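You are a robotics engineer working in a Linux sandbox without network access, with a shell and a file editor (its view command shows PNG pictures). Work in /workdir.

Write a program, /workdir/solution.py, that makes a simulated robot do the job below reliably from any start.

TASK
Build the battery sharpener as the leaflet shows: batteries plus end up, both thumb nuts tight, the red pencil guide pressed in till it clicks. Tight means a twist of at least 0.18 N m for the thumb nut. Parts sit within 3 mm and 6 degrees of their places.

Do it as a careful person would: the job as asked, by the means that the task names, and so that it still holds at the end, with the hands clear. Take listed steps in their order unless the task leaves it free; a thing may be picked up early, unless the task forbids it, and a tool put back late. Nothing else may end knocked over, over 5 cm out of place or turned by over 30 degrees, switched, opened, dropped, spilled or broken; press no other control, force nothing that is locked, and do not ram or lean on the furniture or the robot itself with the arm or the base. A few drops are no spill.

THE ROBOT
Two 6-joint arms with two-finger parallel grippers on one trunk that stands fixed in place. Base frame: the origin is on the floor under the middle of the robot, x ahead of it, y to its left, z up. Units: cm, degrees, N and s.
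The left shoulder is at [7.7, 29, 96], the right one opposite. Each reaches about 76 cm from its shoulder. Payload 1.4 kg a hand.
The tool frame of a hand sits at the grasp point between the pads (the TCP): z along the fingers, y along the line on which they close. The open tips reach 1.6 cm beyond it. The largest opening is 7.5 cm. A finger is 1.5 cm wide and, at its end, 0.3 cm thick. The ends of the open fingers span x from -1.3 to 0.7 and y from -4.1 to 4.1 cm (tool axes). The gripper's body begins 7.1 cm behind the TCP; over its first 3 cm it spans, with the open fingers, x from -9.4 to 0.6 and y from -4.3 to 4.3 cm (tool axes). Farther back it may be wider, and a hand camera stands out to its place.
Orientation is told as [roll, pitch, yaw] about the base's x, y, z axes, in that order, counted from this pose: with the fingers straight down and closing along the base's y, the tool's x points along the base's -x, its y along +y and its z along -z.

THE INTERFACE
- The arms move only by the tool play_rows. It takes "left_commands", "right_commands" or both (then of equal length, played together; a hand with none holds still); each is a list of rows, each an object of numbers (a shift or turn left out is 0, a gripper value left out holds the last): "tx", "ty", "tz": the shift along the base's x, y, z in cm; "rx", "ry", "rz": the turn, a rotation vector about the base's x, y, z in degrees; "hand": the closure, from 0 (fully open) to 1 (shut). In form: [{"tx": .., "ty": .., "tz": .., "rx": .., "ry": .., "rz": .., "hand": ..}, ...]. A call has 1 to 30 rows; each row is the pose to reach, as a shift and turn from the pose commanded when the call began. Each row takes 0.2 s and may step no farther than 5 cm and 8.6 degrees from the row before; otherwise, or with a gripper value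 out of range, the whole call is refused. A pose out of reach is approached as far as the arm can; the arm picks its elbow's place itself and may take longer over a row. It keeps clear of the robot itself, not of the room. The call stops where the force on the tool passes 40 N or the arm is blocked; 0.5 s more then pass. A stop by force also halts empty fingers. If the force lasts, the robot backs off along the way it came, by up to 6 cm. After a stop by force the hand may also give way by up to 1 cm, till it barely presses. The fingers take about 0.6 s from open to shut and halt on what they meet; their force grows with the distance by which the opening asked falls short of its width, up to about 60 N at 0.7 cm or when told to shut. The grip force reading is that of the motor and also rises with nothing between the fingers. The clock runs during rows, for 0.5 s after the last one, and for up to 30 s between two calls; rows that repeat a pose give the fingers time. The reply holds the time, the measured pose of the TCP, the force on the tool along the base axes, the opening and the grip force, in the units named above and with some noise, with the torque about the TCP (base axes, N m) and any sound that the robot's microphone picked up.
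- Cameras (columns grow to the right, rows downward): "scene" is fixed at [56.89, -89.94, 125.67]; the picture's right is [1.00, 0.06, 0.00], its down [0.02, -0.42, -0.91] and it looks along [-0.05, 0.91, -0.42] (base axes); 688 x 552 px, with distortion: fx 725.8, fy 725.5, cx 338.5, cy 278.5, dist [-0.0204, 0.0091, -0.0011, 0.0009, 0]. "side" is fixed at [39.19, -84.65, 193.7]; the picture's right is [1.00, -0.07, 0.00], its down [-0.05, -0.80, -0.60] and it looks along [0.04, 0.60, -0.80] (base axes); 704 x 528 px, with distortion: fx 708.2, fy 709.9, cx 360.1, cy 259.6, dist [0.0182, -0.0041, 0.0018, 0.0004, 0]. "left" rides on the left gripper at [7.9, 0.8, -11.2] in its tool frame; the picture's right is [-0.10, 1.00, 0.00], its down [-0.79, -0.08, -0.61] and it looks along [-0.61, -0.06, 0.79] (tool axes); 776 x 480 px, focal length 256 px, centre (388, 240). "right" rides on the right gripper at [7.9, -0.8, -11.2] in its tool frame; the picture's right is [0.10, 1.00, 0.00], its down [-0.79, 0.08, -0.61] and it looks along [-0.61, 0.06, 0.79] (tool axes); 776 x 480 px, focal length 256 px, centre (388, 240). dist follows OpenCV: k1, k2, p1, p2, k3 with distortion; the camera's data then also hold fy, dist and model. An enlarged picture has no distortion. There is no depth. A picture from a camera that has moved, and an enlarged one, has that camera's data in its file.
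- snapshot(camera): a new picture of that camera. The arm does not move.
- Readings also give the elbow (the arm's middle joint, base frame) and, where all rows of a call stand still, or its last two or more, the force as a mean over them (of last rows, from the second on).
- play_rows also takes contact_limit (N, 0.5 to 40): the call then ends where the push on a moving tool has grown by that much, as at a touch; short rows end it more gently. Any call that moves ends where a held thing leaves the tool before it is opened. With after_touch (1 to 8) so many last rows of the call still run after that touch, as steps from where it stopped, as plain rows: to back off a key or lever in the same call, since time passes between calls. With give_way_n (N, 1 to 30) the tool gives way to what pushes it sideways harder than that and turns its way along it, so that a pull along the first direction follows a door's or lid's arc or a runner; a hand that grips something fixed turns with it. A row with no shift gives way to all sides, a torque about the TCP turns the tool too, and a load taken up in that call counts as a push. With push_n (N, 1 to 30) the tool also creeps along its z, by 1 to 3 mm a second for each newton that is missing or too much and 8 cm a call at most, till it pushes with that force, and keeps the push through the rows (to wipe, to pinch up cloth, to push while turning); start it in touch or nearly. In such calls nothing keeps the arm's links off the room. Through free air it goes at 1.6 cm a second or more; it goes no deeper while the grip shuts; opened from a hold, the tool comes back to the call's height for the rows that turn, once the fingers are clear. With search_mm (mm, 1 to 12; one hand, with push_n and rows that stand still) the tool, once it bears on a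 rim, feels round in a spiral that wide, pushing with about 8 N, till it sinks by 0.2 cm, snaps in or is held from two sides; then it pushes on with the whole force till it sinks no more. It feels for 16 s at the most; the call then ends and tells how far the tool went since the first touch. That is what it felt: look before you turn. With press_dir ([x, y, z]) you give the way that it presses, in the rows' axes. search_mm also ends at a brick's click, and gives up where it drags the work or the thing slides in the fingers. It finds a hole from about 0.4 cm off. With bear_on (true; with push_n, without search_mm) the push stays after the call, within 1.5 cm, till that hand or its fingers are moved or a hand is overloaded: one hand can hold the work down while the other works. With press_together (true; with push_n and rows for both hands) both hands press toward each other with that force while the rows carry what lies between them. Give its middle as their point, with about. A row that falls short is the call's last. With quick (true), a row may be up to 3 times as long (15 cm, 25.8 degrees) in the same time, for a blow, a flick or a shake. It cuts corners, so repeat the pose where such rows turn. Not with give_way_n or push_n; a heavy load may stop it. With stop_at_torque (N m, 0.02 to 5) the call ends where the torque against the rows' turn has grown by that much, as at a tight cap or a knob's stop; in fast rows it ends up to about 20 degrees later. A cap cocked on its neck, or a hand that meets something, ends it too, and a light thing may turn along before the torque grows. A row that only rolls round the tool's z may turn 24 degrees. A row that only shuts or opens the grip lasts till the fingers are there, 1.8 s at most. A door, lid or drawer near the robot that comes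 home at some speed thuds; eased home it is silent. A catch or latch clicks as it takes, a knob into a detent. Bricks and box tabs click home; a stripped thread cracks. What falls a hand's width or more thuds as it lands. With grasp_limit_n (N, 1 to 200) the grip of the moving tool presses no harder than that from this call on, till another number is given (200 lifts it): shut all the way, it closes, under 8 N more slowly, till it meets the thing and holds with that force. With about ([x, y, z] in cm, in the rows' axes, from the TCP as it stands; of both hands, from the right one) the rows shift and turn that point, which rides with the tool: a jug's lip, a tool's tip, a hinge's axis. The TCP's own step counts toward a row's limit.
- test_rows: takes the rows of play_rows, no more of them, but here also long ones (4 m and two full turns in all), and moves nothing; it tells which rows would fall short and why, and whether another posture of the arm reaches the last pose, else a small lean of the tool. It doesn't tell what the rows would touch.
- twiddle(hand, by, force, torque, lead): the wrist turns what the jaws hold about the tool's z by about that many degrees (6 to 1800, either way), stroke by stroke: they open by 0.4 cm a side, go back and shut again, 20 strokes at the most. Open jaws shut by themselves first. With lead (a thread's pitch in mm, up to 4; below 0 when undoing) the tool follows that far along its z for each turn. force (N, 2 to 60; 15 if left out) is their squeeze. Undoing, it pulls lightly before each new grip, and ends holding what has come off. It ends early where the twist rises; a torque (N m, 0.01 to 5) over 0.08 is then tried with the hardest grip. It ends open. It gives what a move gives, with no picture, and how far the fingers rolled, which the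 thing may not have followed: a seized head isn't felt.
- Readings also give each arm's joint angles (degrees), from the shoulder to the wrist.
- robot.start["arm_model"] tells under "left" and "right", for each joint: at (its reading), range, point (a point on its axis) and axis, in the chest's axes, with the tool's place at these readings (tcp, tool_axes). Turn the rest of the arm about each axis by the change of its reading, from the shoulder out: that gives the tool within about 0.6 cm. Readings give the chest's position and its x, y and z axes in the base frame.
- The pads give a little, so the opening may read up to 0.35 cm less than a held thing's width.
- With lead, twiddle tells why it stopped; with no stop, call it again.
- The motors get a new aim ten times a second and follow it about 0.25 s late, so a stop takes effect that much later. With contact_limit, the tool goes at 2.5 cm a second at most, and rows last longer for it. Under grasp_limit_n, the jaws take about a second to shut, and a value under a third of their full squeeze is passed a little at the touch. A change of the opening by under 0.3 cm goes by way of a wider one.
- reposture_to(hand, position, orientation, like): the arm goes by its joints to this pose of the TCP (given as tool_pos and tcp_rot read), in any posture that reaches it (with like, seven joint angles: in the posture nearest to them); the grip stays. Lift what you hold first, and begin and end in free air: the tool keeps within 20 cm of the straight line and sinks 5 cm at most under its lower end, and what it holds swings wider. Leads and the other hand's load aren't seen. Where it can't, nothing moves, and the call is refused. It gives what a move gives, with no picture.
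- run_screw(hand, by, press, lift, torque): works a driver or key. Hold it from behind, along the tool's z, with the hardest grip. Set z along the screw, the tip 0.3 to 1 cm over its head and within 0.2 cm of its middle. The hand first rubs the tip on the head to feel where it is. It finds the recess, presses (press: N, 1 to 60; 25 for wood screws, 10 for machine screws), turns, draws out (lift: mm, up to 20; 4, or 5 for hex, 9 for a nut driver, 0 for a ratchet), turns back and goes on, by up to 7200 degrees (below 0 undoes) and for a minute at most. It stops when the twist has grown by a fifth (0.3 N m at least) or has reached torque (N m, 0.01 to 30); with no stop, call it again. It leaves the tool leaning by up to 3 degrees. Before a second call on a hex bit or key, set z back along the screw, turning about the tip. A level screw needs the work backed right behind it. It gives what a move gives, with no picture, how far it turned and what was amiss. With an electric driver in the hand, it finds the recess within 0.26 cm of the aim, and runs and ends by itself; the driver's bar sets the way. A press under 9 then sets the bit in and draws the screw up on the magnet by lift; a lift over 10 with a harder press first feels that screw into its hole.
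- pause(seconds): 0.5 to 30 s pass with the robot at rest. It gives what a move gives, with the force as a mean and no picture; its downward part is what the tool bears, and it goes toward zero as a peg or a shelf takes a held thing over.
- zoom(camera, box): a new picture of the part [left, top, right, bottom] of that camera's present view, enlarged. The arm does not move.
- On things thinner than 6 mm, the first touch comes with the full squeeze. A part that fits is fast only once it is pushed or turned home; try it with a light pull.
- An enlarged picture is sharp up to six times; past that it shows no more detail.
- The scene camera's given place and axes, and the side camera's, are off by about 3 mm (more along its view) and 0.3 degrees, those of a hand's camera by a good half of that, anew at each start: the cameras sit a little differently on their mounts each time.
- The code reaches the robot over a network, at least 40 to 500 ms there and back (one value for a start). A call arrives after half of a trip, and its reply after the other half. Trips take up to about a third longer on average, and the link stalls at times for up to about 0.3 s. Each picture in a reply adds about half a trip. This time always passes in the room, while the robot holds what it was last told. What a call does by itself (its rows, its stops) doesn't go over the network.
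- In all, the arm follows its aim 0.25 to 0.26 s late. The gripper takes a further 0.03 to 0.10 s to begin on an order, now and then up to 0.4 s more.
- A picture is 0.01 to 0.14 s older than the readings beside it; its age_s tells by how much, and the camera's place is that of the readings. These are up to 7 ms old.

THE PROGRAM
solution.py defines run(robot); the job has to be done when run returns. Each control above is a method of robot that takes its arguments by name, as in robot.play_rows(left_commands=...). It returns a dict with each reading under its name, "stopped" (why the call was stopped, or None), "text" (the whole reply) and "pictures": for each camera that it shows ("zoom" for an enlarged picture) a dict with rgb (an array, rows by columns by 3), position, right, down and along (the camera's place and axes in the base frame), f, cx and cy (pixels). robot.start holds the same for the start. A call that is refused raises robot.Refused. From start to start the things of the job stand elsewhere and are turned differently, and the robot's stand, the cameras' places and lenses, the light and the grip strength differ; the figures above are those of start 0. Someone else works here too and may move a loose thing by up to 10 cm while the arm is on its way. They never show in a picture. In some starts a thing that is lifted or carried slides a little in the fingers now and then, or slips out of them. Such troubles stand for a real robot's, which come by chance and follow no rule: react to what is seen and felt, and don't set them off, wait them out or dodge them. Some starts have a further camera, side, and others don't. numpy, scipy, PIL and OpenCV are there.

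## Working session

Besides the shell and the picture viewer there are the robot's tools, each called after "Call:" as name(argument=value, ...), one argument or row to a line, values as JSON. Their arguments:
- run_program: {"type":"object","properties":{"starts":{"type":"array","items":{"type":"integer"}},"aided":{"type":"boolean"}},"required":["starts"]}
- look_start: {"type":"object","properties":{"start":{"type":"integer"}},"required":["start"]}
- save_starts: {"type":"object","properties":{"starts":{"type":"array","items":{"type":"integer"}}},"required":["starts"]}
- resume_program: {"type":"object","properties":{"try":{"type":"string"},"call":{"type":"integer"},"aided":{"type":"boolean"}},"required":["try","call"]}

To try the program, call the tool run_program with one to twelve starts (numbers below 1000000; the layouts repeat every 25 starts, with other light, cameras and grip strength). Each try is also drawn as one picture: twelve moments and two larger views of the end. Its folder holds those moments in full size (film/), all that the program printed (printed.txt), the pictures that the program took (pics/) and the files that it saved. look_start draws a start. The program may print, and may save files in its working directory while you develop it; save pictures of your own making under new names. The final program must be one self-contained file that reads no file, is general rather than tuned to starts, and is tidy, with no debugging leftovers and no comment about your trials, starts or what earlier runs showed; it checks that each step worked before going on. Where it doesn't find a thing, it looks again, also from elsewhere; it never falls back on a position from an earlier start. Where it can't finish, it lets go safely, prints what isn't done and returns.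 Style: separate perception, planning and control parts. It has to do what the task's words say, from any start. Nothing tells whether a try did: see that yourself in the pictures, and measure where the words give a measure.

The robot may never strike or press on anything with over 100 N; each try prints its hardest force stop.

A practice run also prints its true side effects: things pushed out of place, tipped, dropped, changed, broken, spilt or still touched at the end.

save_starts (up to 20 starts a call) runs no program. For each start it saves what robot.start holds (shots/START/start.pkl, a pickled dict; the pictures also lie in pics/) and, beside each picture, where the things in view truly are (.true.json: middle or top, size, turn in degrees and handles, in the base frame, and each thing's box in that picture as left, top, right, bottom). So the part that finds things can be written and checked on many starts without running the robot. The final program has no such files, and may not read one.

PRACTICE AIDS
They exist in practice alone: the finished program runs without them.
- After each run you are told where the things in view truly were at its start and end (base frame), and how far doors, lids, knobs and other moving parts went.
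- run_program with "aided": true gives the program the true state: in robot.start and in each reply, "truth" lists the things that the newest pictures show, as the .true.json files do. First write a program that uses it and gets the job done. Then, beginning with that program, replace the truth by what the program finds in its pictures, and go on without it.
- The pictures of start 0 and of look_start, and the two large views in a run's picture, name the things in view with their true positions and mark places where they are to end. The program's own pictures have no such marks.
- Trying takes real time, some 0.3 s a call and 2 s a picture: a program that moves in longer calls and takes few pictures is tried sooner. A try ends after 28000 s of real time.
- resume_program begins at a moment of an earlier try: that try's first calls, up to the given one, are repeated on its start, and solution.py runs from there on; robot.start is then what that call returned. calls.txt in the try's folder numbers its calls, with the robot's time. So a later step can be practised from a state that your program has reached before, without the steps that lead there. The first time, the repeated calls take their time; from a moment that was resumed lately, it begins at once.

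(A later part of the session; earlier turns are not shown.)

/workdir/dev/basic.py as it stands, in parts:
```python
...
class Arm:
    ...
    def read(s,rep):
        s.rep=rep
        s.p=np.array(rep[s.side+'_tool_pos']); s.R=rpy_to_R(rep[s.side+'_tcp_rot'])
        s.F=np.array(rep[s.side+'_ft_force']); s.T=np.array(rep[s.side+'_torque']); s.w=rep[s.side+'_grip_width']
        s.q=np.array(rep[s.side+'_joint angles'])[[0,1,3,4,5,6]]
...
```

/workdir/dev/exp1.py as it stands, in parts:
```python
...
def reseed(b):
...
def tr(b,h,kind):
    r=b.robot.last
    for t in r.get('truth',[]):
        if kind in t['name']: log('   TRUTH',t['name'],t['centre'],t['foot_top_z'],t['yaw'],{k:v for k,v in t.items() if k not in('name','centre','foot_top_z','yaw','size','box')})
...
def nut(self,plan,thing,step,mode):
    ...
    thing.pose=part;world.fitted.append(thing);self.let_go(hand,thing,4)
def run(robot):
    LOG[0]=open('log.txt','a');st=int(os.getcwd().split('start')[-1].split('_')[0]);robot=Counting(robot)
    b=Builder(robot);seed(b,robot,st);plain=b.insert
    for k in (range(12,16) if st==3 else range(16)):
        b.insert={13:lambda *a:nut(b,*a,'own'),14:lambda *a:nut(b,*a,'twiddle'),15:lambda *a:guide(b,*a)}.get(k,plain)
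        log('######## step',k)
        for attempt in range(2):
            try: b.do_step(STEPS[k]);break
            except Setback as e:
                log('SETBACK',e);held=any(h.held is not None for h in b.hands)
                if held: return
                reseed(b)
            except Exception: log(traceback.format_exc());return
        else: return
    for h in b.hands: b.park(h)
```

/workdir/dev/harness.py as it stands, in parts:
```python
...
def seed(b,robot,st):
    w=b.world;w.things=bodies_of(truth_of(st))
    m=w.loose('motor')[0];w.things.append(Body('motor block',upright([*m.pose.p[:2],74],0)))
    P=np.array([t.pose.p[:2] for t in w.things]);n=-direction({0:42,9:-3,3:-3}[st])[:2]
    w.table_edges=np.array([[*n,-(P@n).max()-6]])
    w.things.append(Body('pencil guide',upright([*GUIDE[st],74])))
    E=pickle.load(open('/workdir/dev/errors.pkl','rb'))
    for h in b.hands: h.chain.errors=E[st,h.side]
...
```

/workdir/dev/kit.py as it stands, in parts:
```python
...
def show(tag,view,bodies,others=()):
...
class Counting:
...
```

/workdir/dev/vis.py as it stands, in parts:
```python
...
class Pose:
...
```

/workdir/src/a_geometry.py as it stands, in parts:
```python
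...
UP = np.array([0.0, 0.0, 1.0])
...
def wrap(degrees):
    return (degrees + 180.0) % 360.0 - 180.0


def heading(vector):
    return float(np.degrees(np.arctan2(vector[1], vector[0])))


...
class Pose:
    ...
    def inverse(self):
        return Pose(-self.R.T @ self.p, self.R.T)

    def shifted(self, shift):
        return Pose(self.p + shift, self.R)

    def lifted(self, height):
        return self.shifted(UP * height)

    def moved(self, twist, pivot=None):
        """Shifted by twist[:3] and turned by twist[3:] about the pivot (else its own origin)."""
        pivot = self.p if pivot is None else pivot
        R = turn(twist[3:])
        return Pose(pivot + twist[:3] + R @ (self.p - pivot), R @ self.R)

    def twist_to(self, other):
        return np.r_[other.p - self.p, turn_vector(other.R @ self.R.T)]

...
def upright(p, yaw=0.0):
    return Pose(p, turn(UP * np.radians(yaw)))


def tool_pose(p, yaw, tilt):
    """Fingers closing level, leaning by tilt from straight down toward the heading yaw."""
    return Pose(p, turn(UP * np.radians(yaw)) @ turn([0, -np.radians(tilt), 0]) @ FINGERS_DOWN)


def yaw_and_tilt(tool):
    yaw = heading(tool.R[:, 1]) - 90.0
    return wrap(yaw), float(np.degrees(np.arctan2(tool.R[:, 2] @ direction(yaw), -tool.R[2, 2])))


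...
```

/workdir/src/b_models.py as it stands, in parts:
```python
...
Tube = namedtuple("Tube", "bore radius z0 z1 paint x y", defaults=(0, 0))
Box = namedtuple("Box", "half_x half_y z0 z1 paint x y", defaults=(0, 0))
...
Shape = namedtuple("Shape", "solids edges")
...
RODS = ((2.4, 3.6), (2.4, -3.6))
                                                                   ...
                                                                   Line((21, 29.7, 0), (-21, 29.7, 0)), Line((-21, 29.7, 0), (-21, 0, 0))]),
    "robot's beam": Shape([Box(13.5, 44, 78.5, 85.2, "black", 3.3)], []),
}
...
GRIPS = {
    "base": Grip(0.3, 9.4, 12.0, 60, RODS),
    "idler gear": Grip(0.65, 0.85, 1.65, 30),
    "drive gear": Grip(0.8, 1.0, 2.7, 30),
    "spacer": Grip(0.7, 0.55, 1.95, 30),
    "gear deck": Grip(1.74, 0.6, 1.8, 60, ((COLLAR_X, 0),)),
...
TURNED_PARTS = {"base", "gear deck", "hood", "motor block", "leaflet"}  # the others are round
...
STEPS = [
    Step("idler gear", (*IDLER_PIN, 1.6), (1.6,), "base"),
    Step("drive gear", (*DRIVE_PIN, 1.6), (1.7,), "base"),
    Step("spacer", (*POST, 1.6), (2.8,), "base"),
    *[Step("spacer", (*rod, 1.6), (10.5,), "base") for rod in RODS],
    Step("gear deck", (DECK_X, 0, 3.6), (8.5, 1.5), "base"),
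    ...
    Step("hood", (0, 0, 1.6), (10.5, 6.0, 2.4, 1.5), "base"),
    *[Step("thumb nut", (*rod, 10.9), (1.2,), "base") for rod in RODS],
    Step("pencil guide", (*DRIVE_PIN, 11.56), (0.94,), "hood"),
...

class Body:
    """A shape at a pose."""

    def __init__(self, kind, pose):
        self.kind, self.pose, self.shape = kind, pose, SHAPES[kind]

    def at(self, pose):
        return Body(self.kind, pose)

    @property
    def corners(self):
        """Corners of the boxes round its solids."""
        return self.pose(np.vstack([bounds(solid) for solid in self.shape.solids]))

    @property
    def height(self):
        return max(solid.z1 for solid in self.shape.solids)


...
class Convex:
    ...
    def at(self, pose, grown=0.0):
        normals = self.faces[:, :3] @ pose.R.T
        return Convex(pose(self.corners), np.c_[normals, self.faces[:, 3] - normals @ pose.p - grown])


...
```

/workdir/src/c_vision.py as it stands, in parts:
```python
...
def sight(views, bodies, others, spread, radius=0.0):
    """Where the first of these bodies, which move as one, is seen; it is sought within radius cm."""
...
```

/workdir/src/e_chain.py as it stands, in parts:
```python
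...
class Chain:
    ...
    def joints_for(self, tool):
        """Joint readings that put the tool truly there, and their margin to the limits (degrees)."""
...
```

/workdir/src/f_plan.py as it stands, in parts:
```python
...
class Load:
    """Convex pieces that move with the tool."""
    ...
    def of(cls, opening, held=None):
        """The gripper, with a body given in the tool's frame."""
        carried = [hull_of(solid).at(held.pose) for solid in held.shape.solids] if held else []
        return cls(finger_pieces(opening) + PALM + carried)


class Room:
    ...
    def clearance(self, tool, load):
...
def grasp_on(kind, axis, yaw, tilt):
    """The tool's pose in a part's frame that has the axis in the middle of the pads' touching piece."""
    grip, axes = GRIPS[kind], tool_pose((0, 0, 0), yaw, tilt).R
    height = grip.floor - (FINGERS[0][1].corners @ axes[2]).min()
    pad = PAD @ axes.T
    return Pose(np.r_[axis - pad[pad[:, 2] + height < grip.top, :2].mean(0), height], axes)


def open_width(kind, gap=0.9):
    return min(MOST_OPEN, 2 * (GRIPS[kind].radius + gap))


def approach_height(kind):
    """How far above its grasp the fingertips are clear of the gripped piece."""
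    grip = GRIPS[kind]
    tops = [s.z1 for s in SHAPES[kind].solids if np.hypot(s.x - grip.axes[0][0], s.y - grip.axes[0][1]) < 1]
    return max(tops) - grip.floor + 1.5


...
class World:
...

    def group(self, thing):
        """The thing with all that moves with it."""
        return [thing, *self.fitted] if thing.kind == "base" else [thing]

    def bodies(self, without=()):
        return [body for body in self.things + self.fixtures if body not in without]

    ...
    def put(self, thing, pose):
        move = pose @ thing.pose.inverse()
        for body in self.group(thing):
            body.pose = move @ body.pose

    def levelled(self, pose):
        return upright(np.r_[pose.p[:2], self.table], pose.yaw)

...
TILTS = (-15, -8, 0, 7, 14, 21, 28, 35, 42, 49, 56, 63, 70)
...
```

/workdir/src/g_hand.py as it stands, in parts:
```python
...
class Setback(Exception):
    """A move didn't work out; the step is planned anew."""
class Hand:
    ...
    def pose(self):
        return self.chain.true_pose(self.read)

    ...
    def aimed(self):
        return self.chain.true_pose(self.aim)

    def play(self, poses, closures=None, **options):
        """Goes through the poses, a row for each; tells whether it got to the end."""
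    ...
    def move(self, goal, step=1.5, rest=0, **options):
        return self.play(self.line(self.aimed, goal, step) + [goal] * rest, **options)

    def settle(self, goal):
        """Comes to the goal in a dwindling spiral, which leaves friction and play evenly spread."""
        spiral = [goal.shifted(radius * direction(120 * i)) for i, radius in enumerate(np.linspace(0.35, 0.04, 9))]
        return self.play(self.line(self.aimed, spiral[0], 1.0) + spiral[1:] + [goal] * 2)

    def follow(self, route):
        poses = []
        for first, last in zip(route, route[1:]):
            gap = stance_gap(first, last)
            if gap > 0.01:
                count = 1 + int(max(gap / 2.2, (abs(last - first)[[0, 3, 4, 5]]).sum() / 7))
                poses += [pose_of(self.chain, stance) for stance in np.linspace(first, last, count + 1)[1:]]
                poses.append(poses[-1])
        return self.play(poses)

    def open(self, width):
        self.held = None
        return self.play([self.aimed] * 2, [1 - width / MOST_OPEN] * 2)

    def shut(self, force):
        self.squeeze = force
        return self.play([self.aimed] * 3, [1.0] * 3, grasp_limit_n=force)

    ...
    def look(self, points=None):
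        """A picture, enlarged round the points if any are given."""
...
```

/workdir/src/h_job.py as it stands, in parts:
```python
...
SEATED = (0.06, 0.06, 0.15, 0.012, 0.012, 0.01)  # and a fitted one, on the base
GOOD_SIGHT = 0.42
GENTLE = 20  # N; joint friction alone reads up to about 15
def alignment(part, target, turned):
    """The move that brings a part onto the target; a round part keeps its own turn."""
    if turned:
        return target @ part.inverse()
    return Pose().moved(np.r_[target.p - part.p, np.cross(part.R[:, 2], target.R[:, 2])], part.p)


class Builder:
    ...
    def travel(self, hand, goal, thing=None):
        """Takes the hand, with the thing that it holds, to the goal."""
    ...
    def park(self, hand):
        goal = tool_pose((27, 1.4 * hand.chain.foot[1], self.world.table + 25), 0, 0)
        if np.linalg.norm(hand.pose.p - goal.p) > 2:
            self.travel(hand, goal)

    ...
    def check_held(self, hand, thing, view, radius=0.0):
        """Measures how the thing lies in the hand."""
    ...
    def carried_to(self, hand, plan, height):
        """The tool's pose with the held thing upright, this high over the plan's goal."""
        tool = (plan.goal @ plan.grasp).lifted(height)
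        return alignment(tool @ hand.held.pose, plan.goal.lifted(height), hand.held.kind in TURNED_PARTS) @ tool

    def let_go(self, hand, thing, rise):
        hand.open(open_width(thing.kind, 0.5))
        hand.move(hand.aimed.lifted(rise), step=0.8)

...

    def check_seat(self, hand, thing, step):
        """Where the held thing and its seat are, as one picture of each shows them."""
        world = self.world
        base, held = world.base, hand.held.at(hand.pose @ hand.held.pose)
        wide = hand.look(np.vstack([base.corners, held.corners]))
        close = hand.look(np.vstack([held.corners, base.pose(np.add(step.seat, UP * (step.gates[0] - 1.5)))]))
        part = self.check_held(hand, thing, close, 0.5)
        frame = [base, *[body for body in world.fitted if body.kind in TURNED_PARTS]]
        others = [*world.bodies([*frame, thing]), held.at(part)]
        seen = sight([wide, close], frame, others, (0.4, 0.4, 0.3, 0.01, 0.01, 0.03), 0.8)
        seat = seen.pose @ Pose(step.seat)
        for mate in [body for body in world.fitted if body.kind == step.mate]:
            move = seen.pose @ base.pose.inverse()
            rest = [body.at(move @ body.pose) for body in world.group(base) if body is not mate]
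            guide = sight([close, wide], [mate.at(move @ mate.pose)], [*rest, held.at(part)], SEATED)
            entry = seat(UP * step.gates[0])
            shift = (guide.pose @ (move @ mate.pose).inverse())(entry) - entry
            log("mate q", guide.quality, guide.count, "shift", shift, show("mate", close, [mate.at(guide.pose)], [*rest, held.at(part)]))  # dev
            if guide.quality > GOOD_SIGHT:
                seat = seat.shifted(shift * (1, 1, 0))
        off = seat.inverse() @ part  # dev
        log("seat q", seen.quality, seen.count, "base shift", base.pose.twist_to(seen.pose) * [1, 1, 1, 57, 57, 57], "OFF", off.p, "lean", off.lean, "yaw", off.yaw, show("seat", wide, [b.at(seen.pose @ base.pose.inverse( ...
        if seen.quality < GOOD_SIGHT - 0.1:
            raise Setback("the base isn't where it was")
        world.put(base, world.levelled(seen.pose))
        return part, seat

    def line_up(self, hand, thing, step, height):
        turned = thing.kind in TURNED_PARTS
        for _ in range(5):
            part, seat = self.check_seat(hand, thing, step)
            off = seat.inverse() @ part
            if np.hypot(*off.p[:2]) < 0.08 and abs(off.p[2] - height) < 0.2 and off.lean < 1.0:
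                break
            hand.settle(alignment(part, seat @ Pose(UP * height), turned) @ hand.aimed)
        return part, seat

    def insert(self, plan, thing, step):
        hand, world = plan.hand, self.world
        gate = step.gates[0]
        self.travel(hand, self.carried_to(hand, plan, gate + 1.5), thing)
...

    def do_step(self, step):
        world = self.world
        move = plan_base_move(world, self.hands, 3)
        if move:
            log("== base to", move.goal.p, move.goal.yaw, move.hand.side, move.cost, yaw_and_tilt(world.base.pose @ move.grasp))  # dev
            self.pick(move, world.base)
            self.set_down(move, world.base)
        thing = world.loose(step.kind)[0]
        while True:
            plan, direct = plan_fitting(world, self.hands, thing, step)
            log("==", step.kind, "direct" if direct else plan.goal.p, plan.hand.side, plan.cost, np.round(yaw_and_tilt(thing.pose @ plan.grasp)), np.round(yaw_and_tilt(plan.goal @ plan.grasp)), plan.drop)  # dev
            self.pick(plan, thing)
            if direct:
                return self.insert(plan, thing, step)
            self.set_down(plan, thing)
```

```bash
cd /workdir; python3 - <<'E'
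p='src/b_models.py';s=open(p).read()
s=s.replace('''Shape([Box(13.5, 44, 78.5, 85.2, "black", 3.3)], []),''','''Shape([Box(13.5, 44, 78.5, 85.2, "black", 3.3), *[Tube(0, 5, 85.2, 100, "black", 6, y) for y in (30, -30)]], []),''')
s=s.replace('''(*rod, 10.9), (1.2,), "base")''','''(*rod, 10.9), (1.2,), "hood")''')
open(p,'w').write(s)
p='src/f_plan.py';s=open(p).read()
s+='''

def plan_strokes(world, hand, nut):
    """The tilt, and the first and last yaw, of the longest clockwise stroke on a nut."""
    room, load = world.room([nut]), Load.of(open_width(nut.kind))
    yaws = round(heading(nut.pose.p - hand.chain.foot)) + np.arange(80, -81, -10)
    strokes = []
    for tilt in TILTS[2:]:
        tools = [upright(nut.pose.p) @ grasp_on(nut.kind, (0, 0), yaw, tilt) for yaw in yaws]
        free = [hand.chain.joints_for(tool)[1] > 7 and room.clearance(tool, load) > 0.4
                and room.clearance(tool.lifted(0.6), load) > 0.8 for tool in tools]
        runs = [[yaw for yaw, _ in run] for clear, run in itertools.groupby(zip(yaws, free), lambda pair: pair[1]) if clear]
        strokes += [(tilt, run[0], run[-1]) for run in runs]
    return max(strokes, key=lambda stroke: stroke[1] - stroke[2] - 1.5 * abs(stroke[0] - 7), default=(0, 0, 0))
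'''
open(p,'w').write(s)

p='src/g_hand.py';s=open(p).read()
s=s.replace('''    def follow(self, route):''','''    def swing(self, pivot, degrees, sink=0.0, step=7.0, **options):
        """Turns the tool about the upright line through the pivot."""
        twist = np.r_[0, 0, -sink, 0, 0, np.radians(degrees)]
        arc = [self.aimed.moved(twist * share, pivot) for share in np.linspace(0, 1, 2 + int(abs(degrees) / step))[1:]]
        return self.play(arc + arc[-1:] * 2, **options)

    def follow(self, route):''')
open(p,'w').write(s)

p='src/h_job.py';s=open(p).read()
a=s.index('    def check_seat');b=s.index('    def do_step')
s=s[:a]+'''    def check_seat(self, hand, thing, step):
        """Where the held thing and its seat are, as one picture of each shows them."""
        world = self.world
        base, held = world.base, hand.held.at(hand.pose @ hand.held.pose)
        frame = world.fitted_as("hood") or [base, *world.fitted_as("gear deck")]
        wide = hand.look(np.vstack([frame[0].corners, held.corners]))
        close = hand.look(np.vstack([held.corners, base.pose(np.add(step.seat, UP * (step.gates[0] - 1.5)))]))
        part = self.check_held(hand, thing, close, 0.5)
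        others = [*world.bodies([*frame, thing]), held.at(part)]
        seen = sight([wide, close], frame, others, (0.4, 0.4, 0.3, 0.01, 0.01, 0.03), 0.8)
        log("frame q", seen.quality, seen.count, "shift", frame[0].pose.twist_to(seen.pose) * [1, 1, 1, 57, 57, 57], show("seat", wide, [b.at(seen.pose @ frame[0].pose.inverse() @ b.pose) for b in frame], others))  # dev
        if seen.quality < GOOD_SIGHT - 0.1:
            raise Setback("the base isn't where it was")
        world.put(base, seen.pose @ frame[0].pose.inverse() @ base.pose)
        seat = base.pose @ Pose(step.seat)
        for mate in world.fitted_as(step.mate):
            rest = [*world.bodies([mate, thing]), held.at(part)]
            guide = sight([close, wide], [mate], rest, SEATED) if mate not in frame[:1] else seen
            if guide.quality > GOOD_SIGHT:
                entry = seat(UP * step.gates[0])
                shift = (guide.pose @ (base.pose @ Pose(STEP_OF[mate.kind].seat, base.pose.R.T @ mate.pose.R)).inverse())(entry) - entry
                seat = seat.shifted(shift * (1, 1, 0))
                log("mate q", guide.quality, guide.count, "shift", shift, show("mate", close, [mate.at(guide.pose)], rest))  # dev
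        off = seat.inverse() @ part  # dev
        log("OFF", off.p, "lean", off.lean, "yaw", off.yaw)  # dev
        return part, seat

    def line_up(self, hand, thing, step, height):
        turned = thing.kind in TURNED_PARTS
        probes = np.array([(x - step.seat[0], y, thing.height - 1.6) for x, y in RODS] if turned else [(0, 0, 0)])
        for _ in range(5):
            part, seat = self.check_seat(hand, thing, step)
            off = seat.inverse() @ part
            if np.linalg.norm((off(probes) - probes)[:, :2], axis=1).max() < 0.08 and abs(off.p[2] - height) < 0.2 and off.lean < 1.0:
                break
            hand.settle(alignment(part, seat @ Pose(UP * height), turned) @ hand.aimed)
        return part, seat

    def lead_in(self, plan, thing, step):
        """Takes the held thing through its gates; tells how high over its seat it then is."""
        hand = plan.hand
        self.travel(hand, self.carried_to(hand, plan, step.gates[0] + 1.5), thing)
        hand.settle((self.carried_to(hand, plan, step.gates[0] + 0.9) @ hand.pose.inverse()) @ hand.aimed)
        part, seat = self.line_up(hand, thing, step, step.gates[0] + 0.4)
        height = (seat.inverse() @ part).p[2]
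        for gate in step.gates:
            if height > gate + 0.8:
                hand.move(hand.aimed.lifted(gate + 0.4 - height), step=0.4, rest=1, contact_limit=GENTLE)
                part, seat = self.line_up(hand, thing, step, gate + 0.4) if thing.kind == "hood" else self.check_seat(hand, thing, step)
                height = (seat.inverse() @ part).p[2]
            hand.move(hand.aimed.lifted(max(gate - 0.7, 0) - height), step=0.2, rest=2, contact_limit=GENTLE)
            part, seat = self.check_seat(hand, thing, step)
            height = (seat.inverse() @ part).p[2]
            if height > gate - 0.3:
                raise Setback(f"the {thing.kind} doesn't go in")
        return height

    def insert(self, plan, thing, step):
        hand, world = plan.hand, self.world
        height = self.lead_in(plan, thing, step)
        hand.move(hand.aimed.lifted(plan.drop - 0.1 - height), step=0.4, rest=2, contact_limit=GENTLE)
        part, _ = self.check_seat(hand, thing, step)
        thing.pose = alignment(part, world.base.pose @ Pose(step.seat), False) @ part
        world.fitted.append(thing)
        if thing.kind == "thumb nut":
            return self.screw_down(hand, thing)
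        if thing.kind == "pencil guide":
            return self.press_home(hand, thing, step)
        self.let_go(hand, thing, max(approach_height(thing.kind), step.gates[0] + 1 - plan.drop - GRIPS[thing.kind].floor))
        view = hand.look(thing.corners)  # dev
        seen = sight([view], [thing], world.bodies([thing]), (0.2, 0.2, 0.3, 0.02, 0.02, 0.03), 0.3)  # dev
        log("AFTER", thing.kind, seen.quality, seen.count, seen.pose.p - thing.pose.p, show("after", view, [thing.at(seen.pose)], world.bodies([thing])))  # dev
        world.put(world.base, world.levelled(world.base.pose))

    def centre_on(self, hand, thing, grasp):
        """Looks at a fitted round thing, and brings the tool to this pose relative to it."""
        view = hand.look(thing.corners)
        seen = sight([view], [thing], self.world.bodies([thing]), (0.3, 0.3, 0.3, 0.01, 0.01, 0.1), 0.6)
        log("centre", seen.quality, seen.pose.p - thing.pose.p, show("centre", view, [thing.at(seen.pose)]))  # dev
        if seen.quality < GOOD_SIGHT:
            raise Setback(f"the {thing.kind} isn't where it was")
        thing.pose = upright(seen.pose.p, seen.pose.yaw)
        hand.move((upright(seen.pose.p) @ grasp @ hand.pose.inverse()) @ hand.aimed, step=0.4, rest=1, contact_limit=GENTLE)

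    def screw_down(self, hand, nut):
        tilt, first, last = plan_strokes(self.world, hand, nut)
        log("strokes", tilt, first, last)  # dev
        grasp = grasp_on(nut.kind, (0, 0), first, tilt)
        hand.swing(nut.pose.p, -np.clip(wrap(yaw_and_tilt(hand.aimed)[0] - last), 0, 60), stop_at_torque=0.3)
        self.let_go(hand, nut, 2.5)
        hand.open(open_width(nut.kind))
        self.travel(hand, (upright(nut.pose.p) @ grasp).lifted(2.5))
        self.centre_on(hand, nut, grasp.lifted(1.0))
        for _ in range(int(2000 / (first - last))):
            self.centre_on(hand, nut, grasp)
            hand.shut(GRIPS[nut.kind].force)
            free = hand.swing(nut.pose.p, last - first, sink=0.04, stop_at_torque=0.25)
            free = free and hand.torque[2] < 0.15
            hand.open(open_width(nut.kind))
            hand.swing(nut.pose.p, wrap(first - yaw_and_tilt(hand.aimed)[0]))
            if not free:
                break
        self.centre_on(hand, nut, grasp)
        hand.shut(60)
        hand.move(hand.aimed.lifted(-1.2), step=0.3, rest=1)
        for _ in range(16):
            hand.swing(nut.pose.p, -3, step=1.0)
            hand.look(nut.corners)  # dev
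            log("TIGHT lag", np.degrees(hand.aim.twist_to(hand.read)[5]), "Tz", hand.torque[2], "yaw", yaw_and_tilt(hand.pose)[0], [(t["name"][-4:], t["yaw"], t["centre"]) for t in self.robot.last.get("truth", []) if t["centre"][2] > 80 and t["name"][-4:] in (" nut", "hood")])  # dev
            if hand.torque[2] > 0.7:
                break
        hand.move(hand.pose)
        self.let_go(hand, nut, 3)

    def press_home(self, hand, thing, step):
        self.let_go(hand, thing, 3)
        hand.open(0.0)
        yaw, tilt = yaw_and_tilt(hand.pose)
        tips = tool_pose((0, 0, 0), yaw, tilt)
        tips = tips.shifted(UP * thing.height - tips((0, 0, 1.65)))
        self.centre_on(hand, thing, tips.lifted(1.0))
        self.centre_on(hand, thing, tips.lifted(0.3))
        for _ in range(9):
            hand.move(hand.aimed.lifted(-0.5), step=0.2, rest=2)
            log("PRESS", repr(hand.text.split("chest axes")[1][60:]), [k for k in self.robot.last if "left" not in k and "right" not in k])  # dev
            view = hand.look(thing.corners)  # dev
            seen = sight([view], [thing], self.world.bodies([thing]), (0.2, 0.2, 0.4, 0.02, 0.02, 0.03), 0.5)  # dev
            log("guide", seen.quality, seen.pose.p, show("press", view, [thing.at(seen.pose)]))  # dev
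            if "click" in hand.text or hand.stopped:
                break
        hand.move(hand.pose.lifted(3))

'''+s[b:]
open(p,'w').write(s)
p='src/f_plan.py';s=open(p).read()
s=s.replace('''    def group(self, thing):''','''    def fitted_as(self, kind):
        return [thing for thing in self.fitted if thing.kind == kind]

    def group(self, thing):''')
open(p,'w').write(s)
p='src/b_models.py';s=open(p).read()
s=s.replace(''']


class Body:''',''']
STEP_OF = {step.kind: step for step in STEPS}


class Body:''')
open(p,'w').write(s)
E
python3 - <<'E'
s=open('/workdir/dev/exp1.py').read()
a=s.index('def tr(');b=s.index('def run(')
s=s[:a]+'''def run(robot):
    LOG[0]=open('log.txt','a');st=int(os.getcwd().split('start')[-1].split('_')[0]);robot=Counting(robot)
    b=Builder(robot);seed(b,robot,st)
    for k in range(16):
        log('######## step',k)
        for attempt in range(2):
            try: b.do_step(STEPS[k]);break
            except Setback as e:
                log('SETBACK',e);held=any(h.held is not None for h in b.hands)
                if held: return
                reseed(b)
            except Exception: log(traceback.format_exc());return
        else: return
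    for h in b.hands: b.park(h)
'''
open('/workdir/dev/exp1.py','w').write(s)
E
python3 -c "import solution"
```

```text
(no output)
```

Call:
run_program(
  starts=[3,0,9],
  aided=true,
)

```text
start 3: the program ran to its end; ended at 116 s after 57 calls; force stops 0; side effects: none; picture: runs/011_start3/film.png
truly, at the start (base frame, cm): sharpener base middle [51.5, -9.6, 80.0], turned -76.0 degrees; drive gear middle [39.7, 5.0, 75.7], turned -84.0 degrees; idler gear middle [29.5, 6.3, 74.8], turned -66.0 degrees; spacer middle [46.0, 6.5, 75.0], turned -82.0 degrees; spacer middle [48.5, 18.3, 75.0], turned -74.0 degrees; spacer middle [35.0, 23.2, 75.0], turned -91.0 degrees; gear deck middle [61.3, 19.5, 74.9], turned -73.0 degrees; motor middle [48.3, 31.7, 77.8], turned -106.0 degrees; cutter head middle [30.4, -19.5, 77.0], turned -62.0 degrees; shavings cup middle [32.7, -34.0, 76.7], turned -69.0 degrees; ring gear middle [33.6, -45.9, 74.7], turned -79.0 degrees; battery middle [57.2, -24.4, 76.5], turned -121.0 degrees; battery middle [45.0, -23.7, 76.5], turned -123.0 degrees; sharpener hood middle [57.3, -38.8, 79.4], turned -74.0 degrees; thumb nut middle [44.4, -34.9, 74.7], turned -78.0 degrees; thumb nut middle [44.4, -45.3, 74.7], turned -71.0 degrees
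truly, at the end (base frame, cm): sharpener base middle [39.5, -9.0, 80.0], turned -90.0 degrees; drive gear middle [39.7, 5.0, 75.7], turned -84.0 degrees; idler gear middle [29.5, 6.4, 74.8], turned -66.0 degrees; spacer middle [46.0, 6.5, 75.0], turned -82.0 degrees; spacer middle [48.5, 18.3, 75.0], turned -74.0 degrees; spacer middle [35.0, 23.2, 75.0], turned -91.0 degrees; gear deck middle [61.3, 19.5, 74.9], turned -73.0 degrees; motor middle [48.3, 31.7, 77.8], turned -106.0 degrees; cutter head middle [30.4, -19.5, 77.0], turned -62.0 degrees; shavings cup middle [32.7, -34.0, 76.7], turned -69.0 degrees; ring gear middle [33.6, -45.9, 74.7], turned -79.0 degrees; battery middle [57.2, -24.4, 76.5], turned -121.0 degrees; battery middle [45.0, -23.7, 76.5], turned -123.0 degrees; sharpener hood middle [57.3, -38.8, 79.4], turned -74.0 degrees; thumb nut middle [44.4, -34.9, 74.7], turned -78.0 degrees; thumb nut middle [44.4, -45.3, 74.7], turned -71.0 degrees

start 0: the program ran to its end; ended at 238 s after 141 calls; force stops 0; side effects: bs spacer is still touched; picture: runs/011_start0/film.png
truly, at the start (base frame, cm): sharpener base middle [44.9, 5.2, 80.0], turned -24.0 degrees; drive gear middle [24.8, 8.6, 75.7], turned -75.0 degrees; idler gear middle [23.8, 30.6, 74.8], turned -38.0 degrees; spacer middle [31.1, 3.1, 75.0], turned -38.0 degrees; spacer middle [27.8, 16.7, 75.0], turned -27.0 degrees; spacer middle [18.9, 13.0, 75.0], turned -48.0 degrees; gear deck middle [37.0, 26.9, 74.9], turned -28.0 degrees; motor middle [23.6, 39.0, 77.8], turned -38.0 degrees; cutter head middle [41.3, -13.9, 77.0], turned -19.0 degrees; shavings cup middle [51.4, -13.5, 76.7], turned -34.0 degrees; ring gear middle [61.2, -24.9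, 74.7], turned -29.0 degrees; battery middle [59.3, 7.2, 76.5], turned -16.0 degrees; battery middle [64.2, 1.7, 76.5], turned -25.0 degrees; sharpener hood middle [75.8, -6.5, 79.4], turned -39.0 degrees; thumb nut middle [63.5, -17.2, 74.7], turned -19.0 degrees; thumb nut middle [70.2, -18.5, 74.7], turned -36.0 degrees
truly, at the end (base frame, cm): sharpener base middle [41.3, 3.1, 80.0], turned -90.0 degrees; drive gear middle [41.3, 7.5, 77.3], turned -100.0 degrees; idler gear middle [41.4, 3.6, 76.4], turned 20.0 degrees; spacer middle [41.4, 11.3, 76.6], turned -29.0 degrees; spacer middle [44.7, 1.0, 86.5], turned -5.0 degrees; spacer middle [18.9, 13.0, 75.0], turned -48.0 degrees; gear deck middle [37.0, 26.9, 74.9], turned -28.0 degrees; motor middle [23.6, 39.0, 77.8], turned -38.0 degrees; cutter head middle [41.3, -13.9, 77.0], turned -19.0 degrees; shavings cup middle [51.4, -13.5, 76.7], turned -34.0 degrees; ring gear middle [61.2, -24.9, 74.7], turned -29.0 degrees; battery middle [59.3, 7.2, 76.5], turned -16.0 degrees; battery middle [64.2, 1.7, 76.5], turned -25.0 degrees; sharpener hood middle [75.8, -6.5, 79.4], turned -39.0 degrees; thumb nut middle [63.5, -17.2, 74.7], turned -19.0 degrees; thumb nut middle [70.2, -18.5, 74.7], turned -36.0 degrees

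start 9: the program ran to its end; ended at 280 s after 161 calls; force stops 0; side effects: bs spacer is still touched; bs spacer does not stay where it was left; picture: runs/011_start9/film.png
truly, at the start (base frame, cm): sharpener base middle [56.8, 1.9, 80.0], turned -90.0 degrees; drive gear middle [39.5, 11.0, 75.7], turned -117.0 degrees; idler gear middle [43.7, 21.4, 74.8], turned -128.0 degrees; spacer middle [48.6, 10.6, 75.0], turned -106.0 degrees; spacer middle [62.8, 20.5, 75.0], turned -57.0 degrees; spacer middle [67.4, 21.1, 75.0], turned -70.0 degrees; gear deck middle [64.0, 32.1, 74.9], turned -78.0 degrees; motor middle [51.6, 43.2, 77.8], turned -99.0 degrees; cutter head middle [50.9, -11.0, 77.0], turned -101.0 degrees; shavings cup middle [44.5, -20.5, 76.7], turned -119.0 degrees; ring gear middle [46.4, -28.9, 74.7], turned -88.0 degrees; battery middle [57.7, -12.6, 76.5], turned -64.0 degrees; battery middle [52.8, -22.7, 76.5], turned -87.0 degrees; sharpener hood middle [65.0, -25.9, 79.4], turned -89.0 degrees; thumb nut middle [53.4, -30.2, 74.7], turned -115.0 degrees; thumb nut middle [53.2, -38.4, 74.7], turned -91.0 degrees
truly, at the end (base frame, cm): sharpener base middle [42.6, -4.6, 80.1], turned -100.0 degrees; drive gear middle [43.3, -0.3, 77.4], turned -130.0 degrees; idler gear middle [42.7, -4.1, 76.5], turned -117.0 degrees; spacer middle [44.0, 3.5, 76.6], turned -160.0 degrees; spacer middle [45.4, -7.3, 87.1], turned -120.0 degrees; spacer middle [67.4, 21.1, 75.0], turned -70.0 degrees; gear deck middle [64.0, 32.1, 74.9], turned -78.0 degrees; motor middle [51.6, 43.2, 77.8], turned -99.0 degrees; cutter head middle [50.9, -11.0, 77.0], turned -101.0 degrees; shavings cup middle [44.5, -20.5, 76.7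], turned -119.0 degrees; ring gear middle [46.4, -28.9, 74.7], turned -88.0 degrees; battery middle [57.7, -12.6, 76.5], turned -64.0 degrees; battery middle [52.8, -22.7, 76.5], turned -87.0 degrees; sharpener hood middle [65.0, -25.9, 79.4], turned -89.0 degrees; thumb nut middle [53.4, -30.2, 74.7], turned -115.0 degrees; thumb nut middle [53.2, -38.4, 74.7], turned -91.0 degrees
```

```bash
cd /workdir; ls; ls src dev runs; wc -l src/*.py dev/*.py
```

```text
dev
log.txt
pics
runs
shots
solution.py
src
start0
dev:
__pycache__
basic.py
brief.sh
bundle.py
dims.py
errors.pkl
exp1.py
hand0.py
harness.py
kin.py
kit.py
layouts.py
mont.py
util.py
vis.py

runs:
002_start0
003_start8
004_start9
005_start0
005_start3
005_start9
006_start3
006_start9
007_start3
007_start9
008_start3
008_start9
009_start3
010_start0
010_start3
010_start9
011_start0
011_start3
011_start9

src:
__pycache__
a_geometry.py
b_models.py
c_vision.py
e_chain.py
f_plan.py
g_hand.py
h_job.py
   103 src/a_geometry.py
   215 src/b_models.py
   263 src/c_vision.py
    87 src/e_chain.py
   360 src/f_plan.py
   122 src/g_hand.py
   271 src/h_job.py
    41 dev/basic.py
    76 dev/bundle.py
    55 dev/dims.py
    27 dev/exp1.py
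    40 dev/hand0.py
    29 dev/harness.py
    38 dev/kin.py
    47 dev/kit.py
    24 dev/layouts.py
    14 dev/mont.py
    12 dev/util.py
   167 dev/vis.py
  1991 total
```

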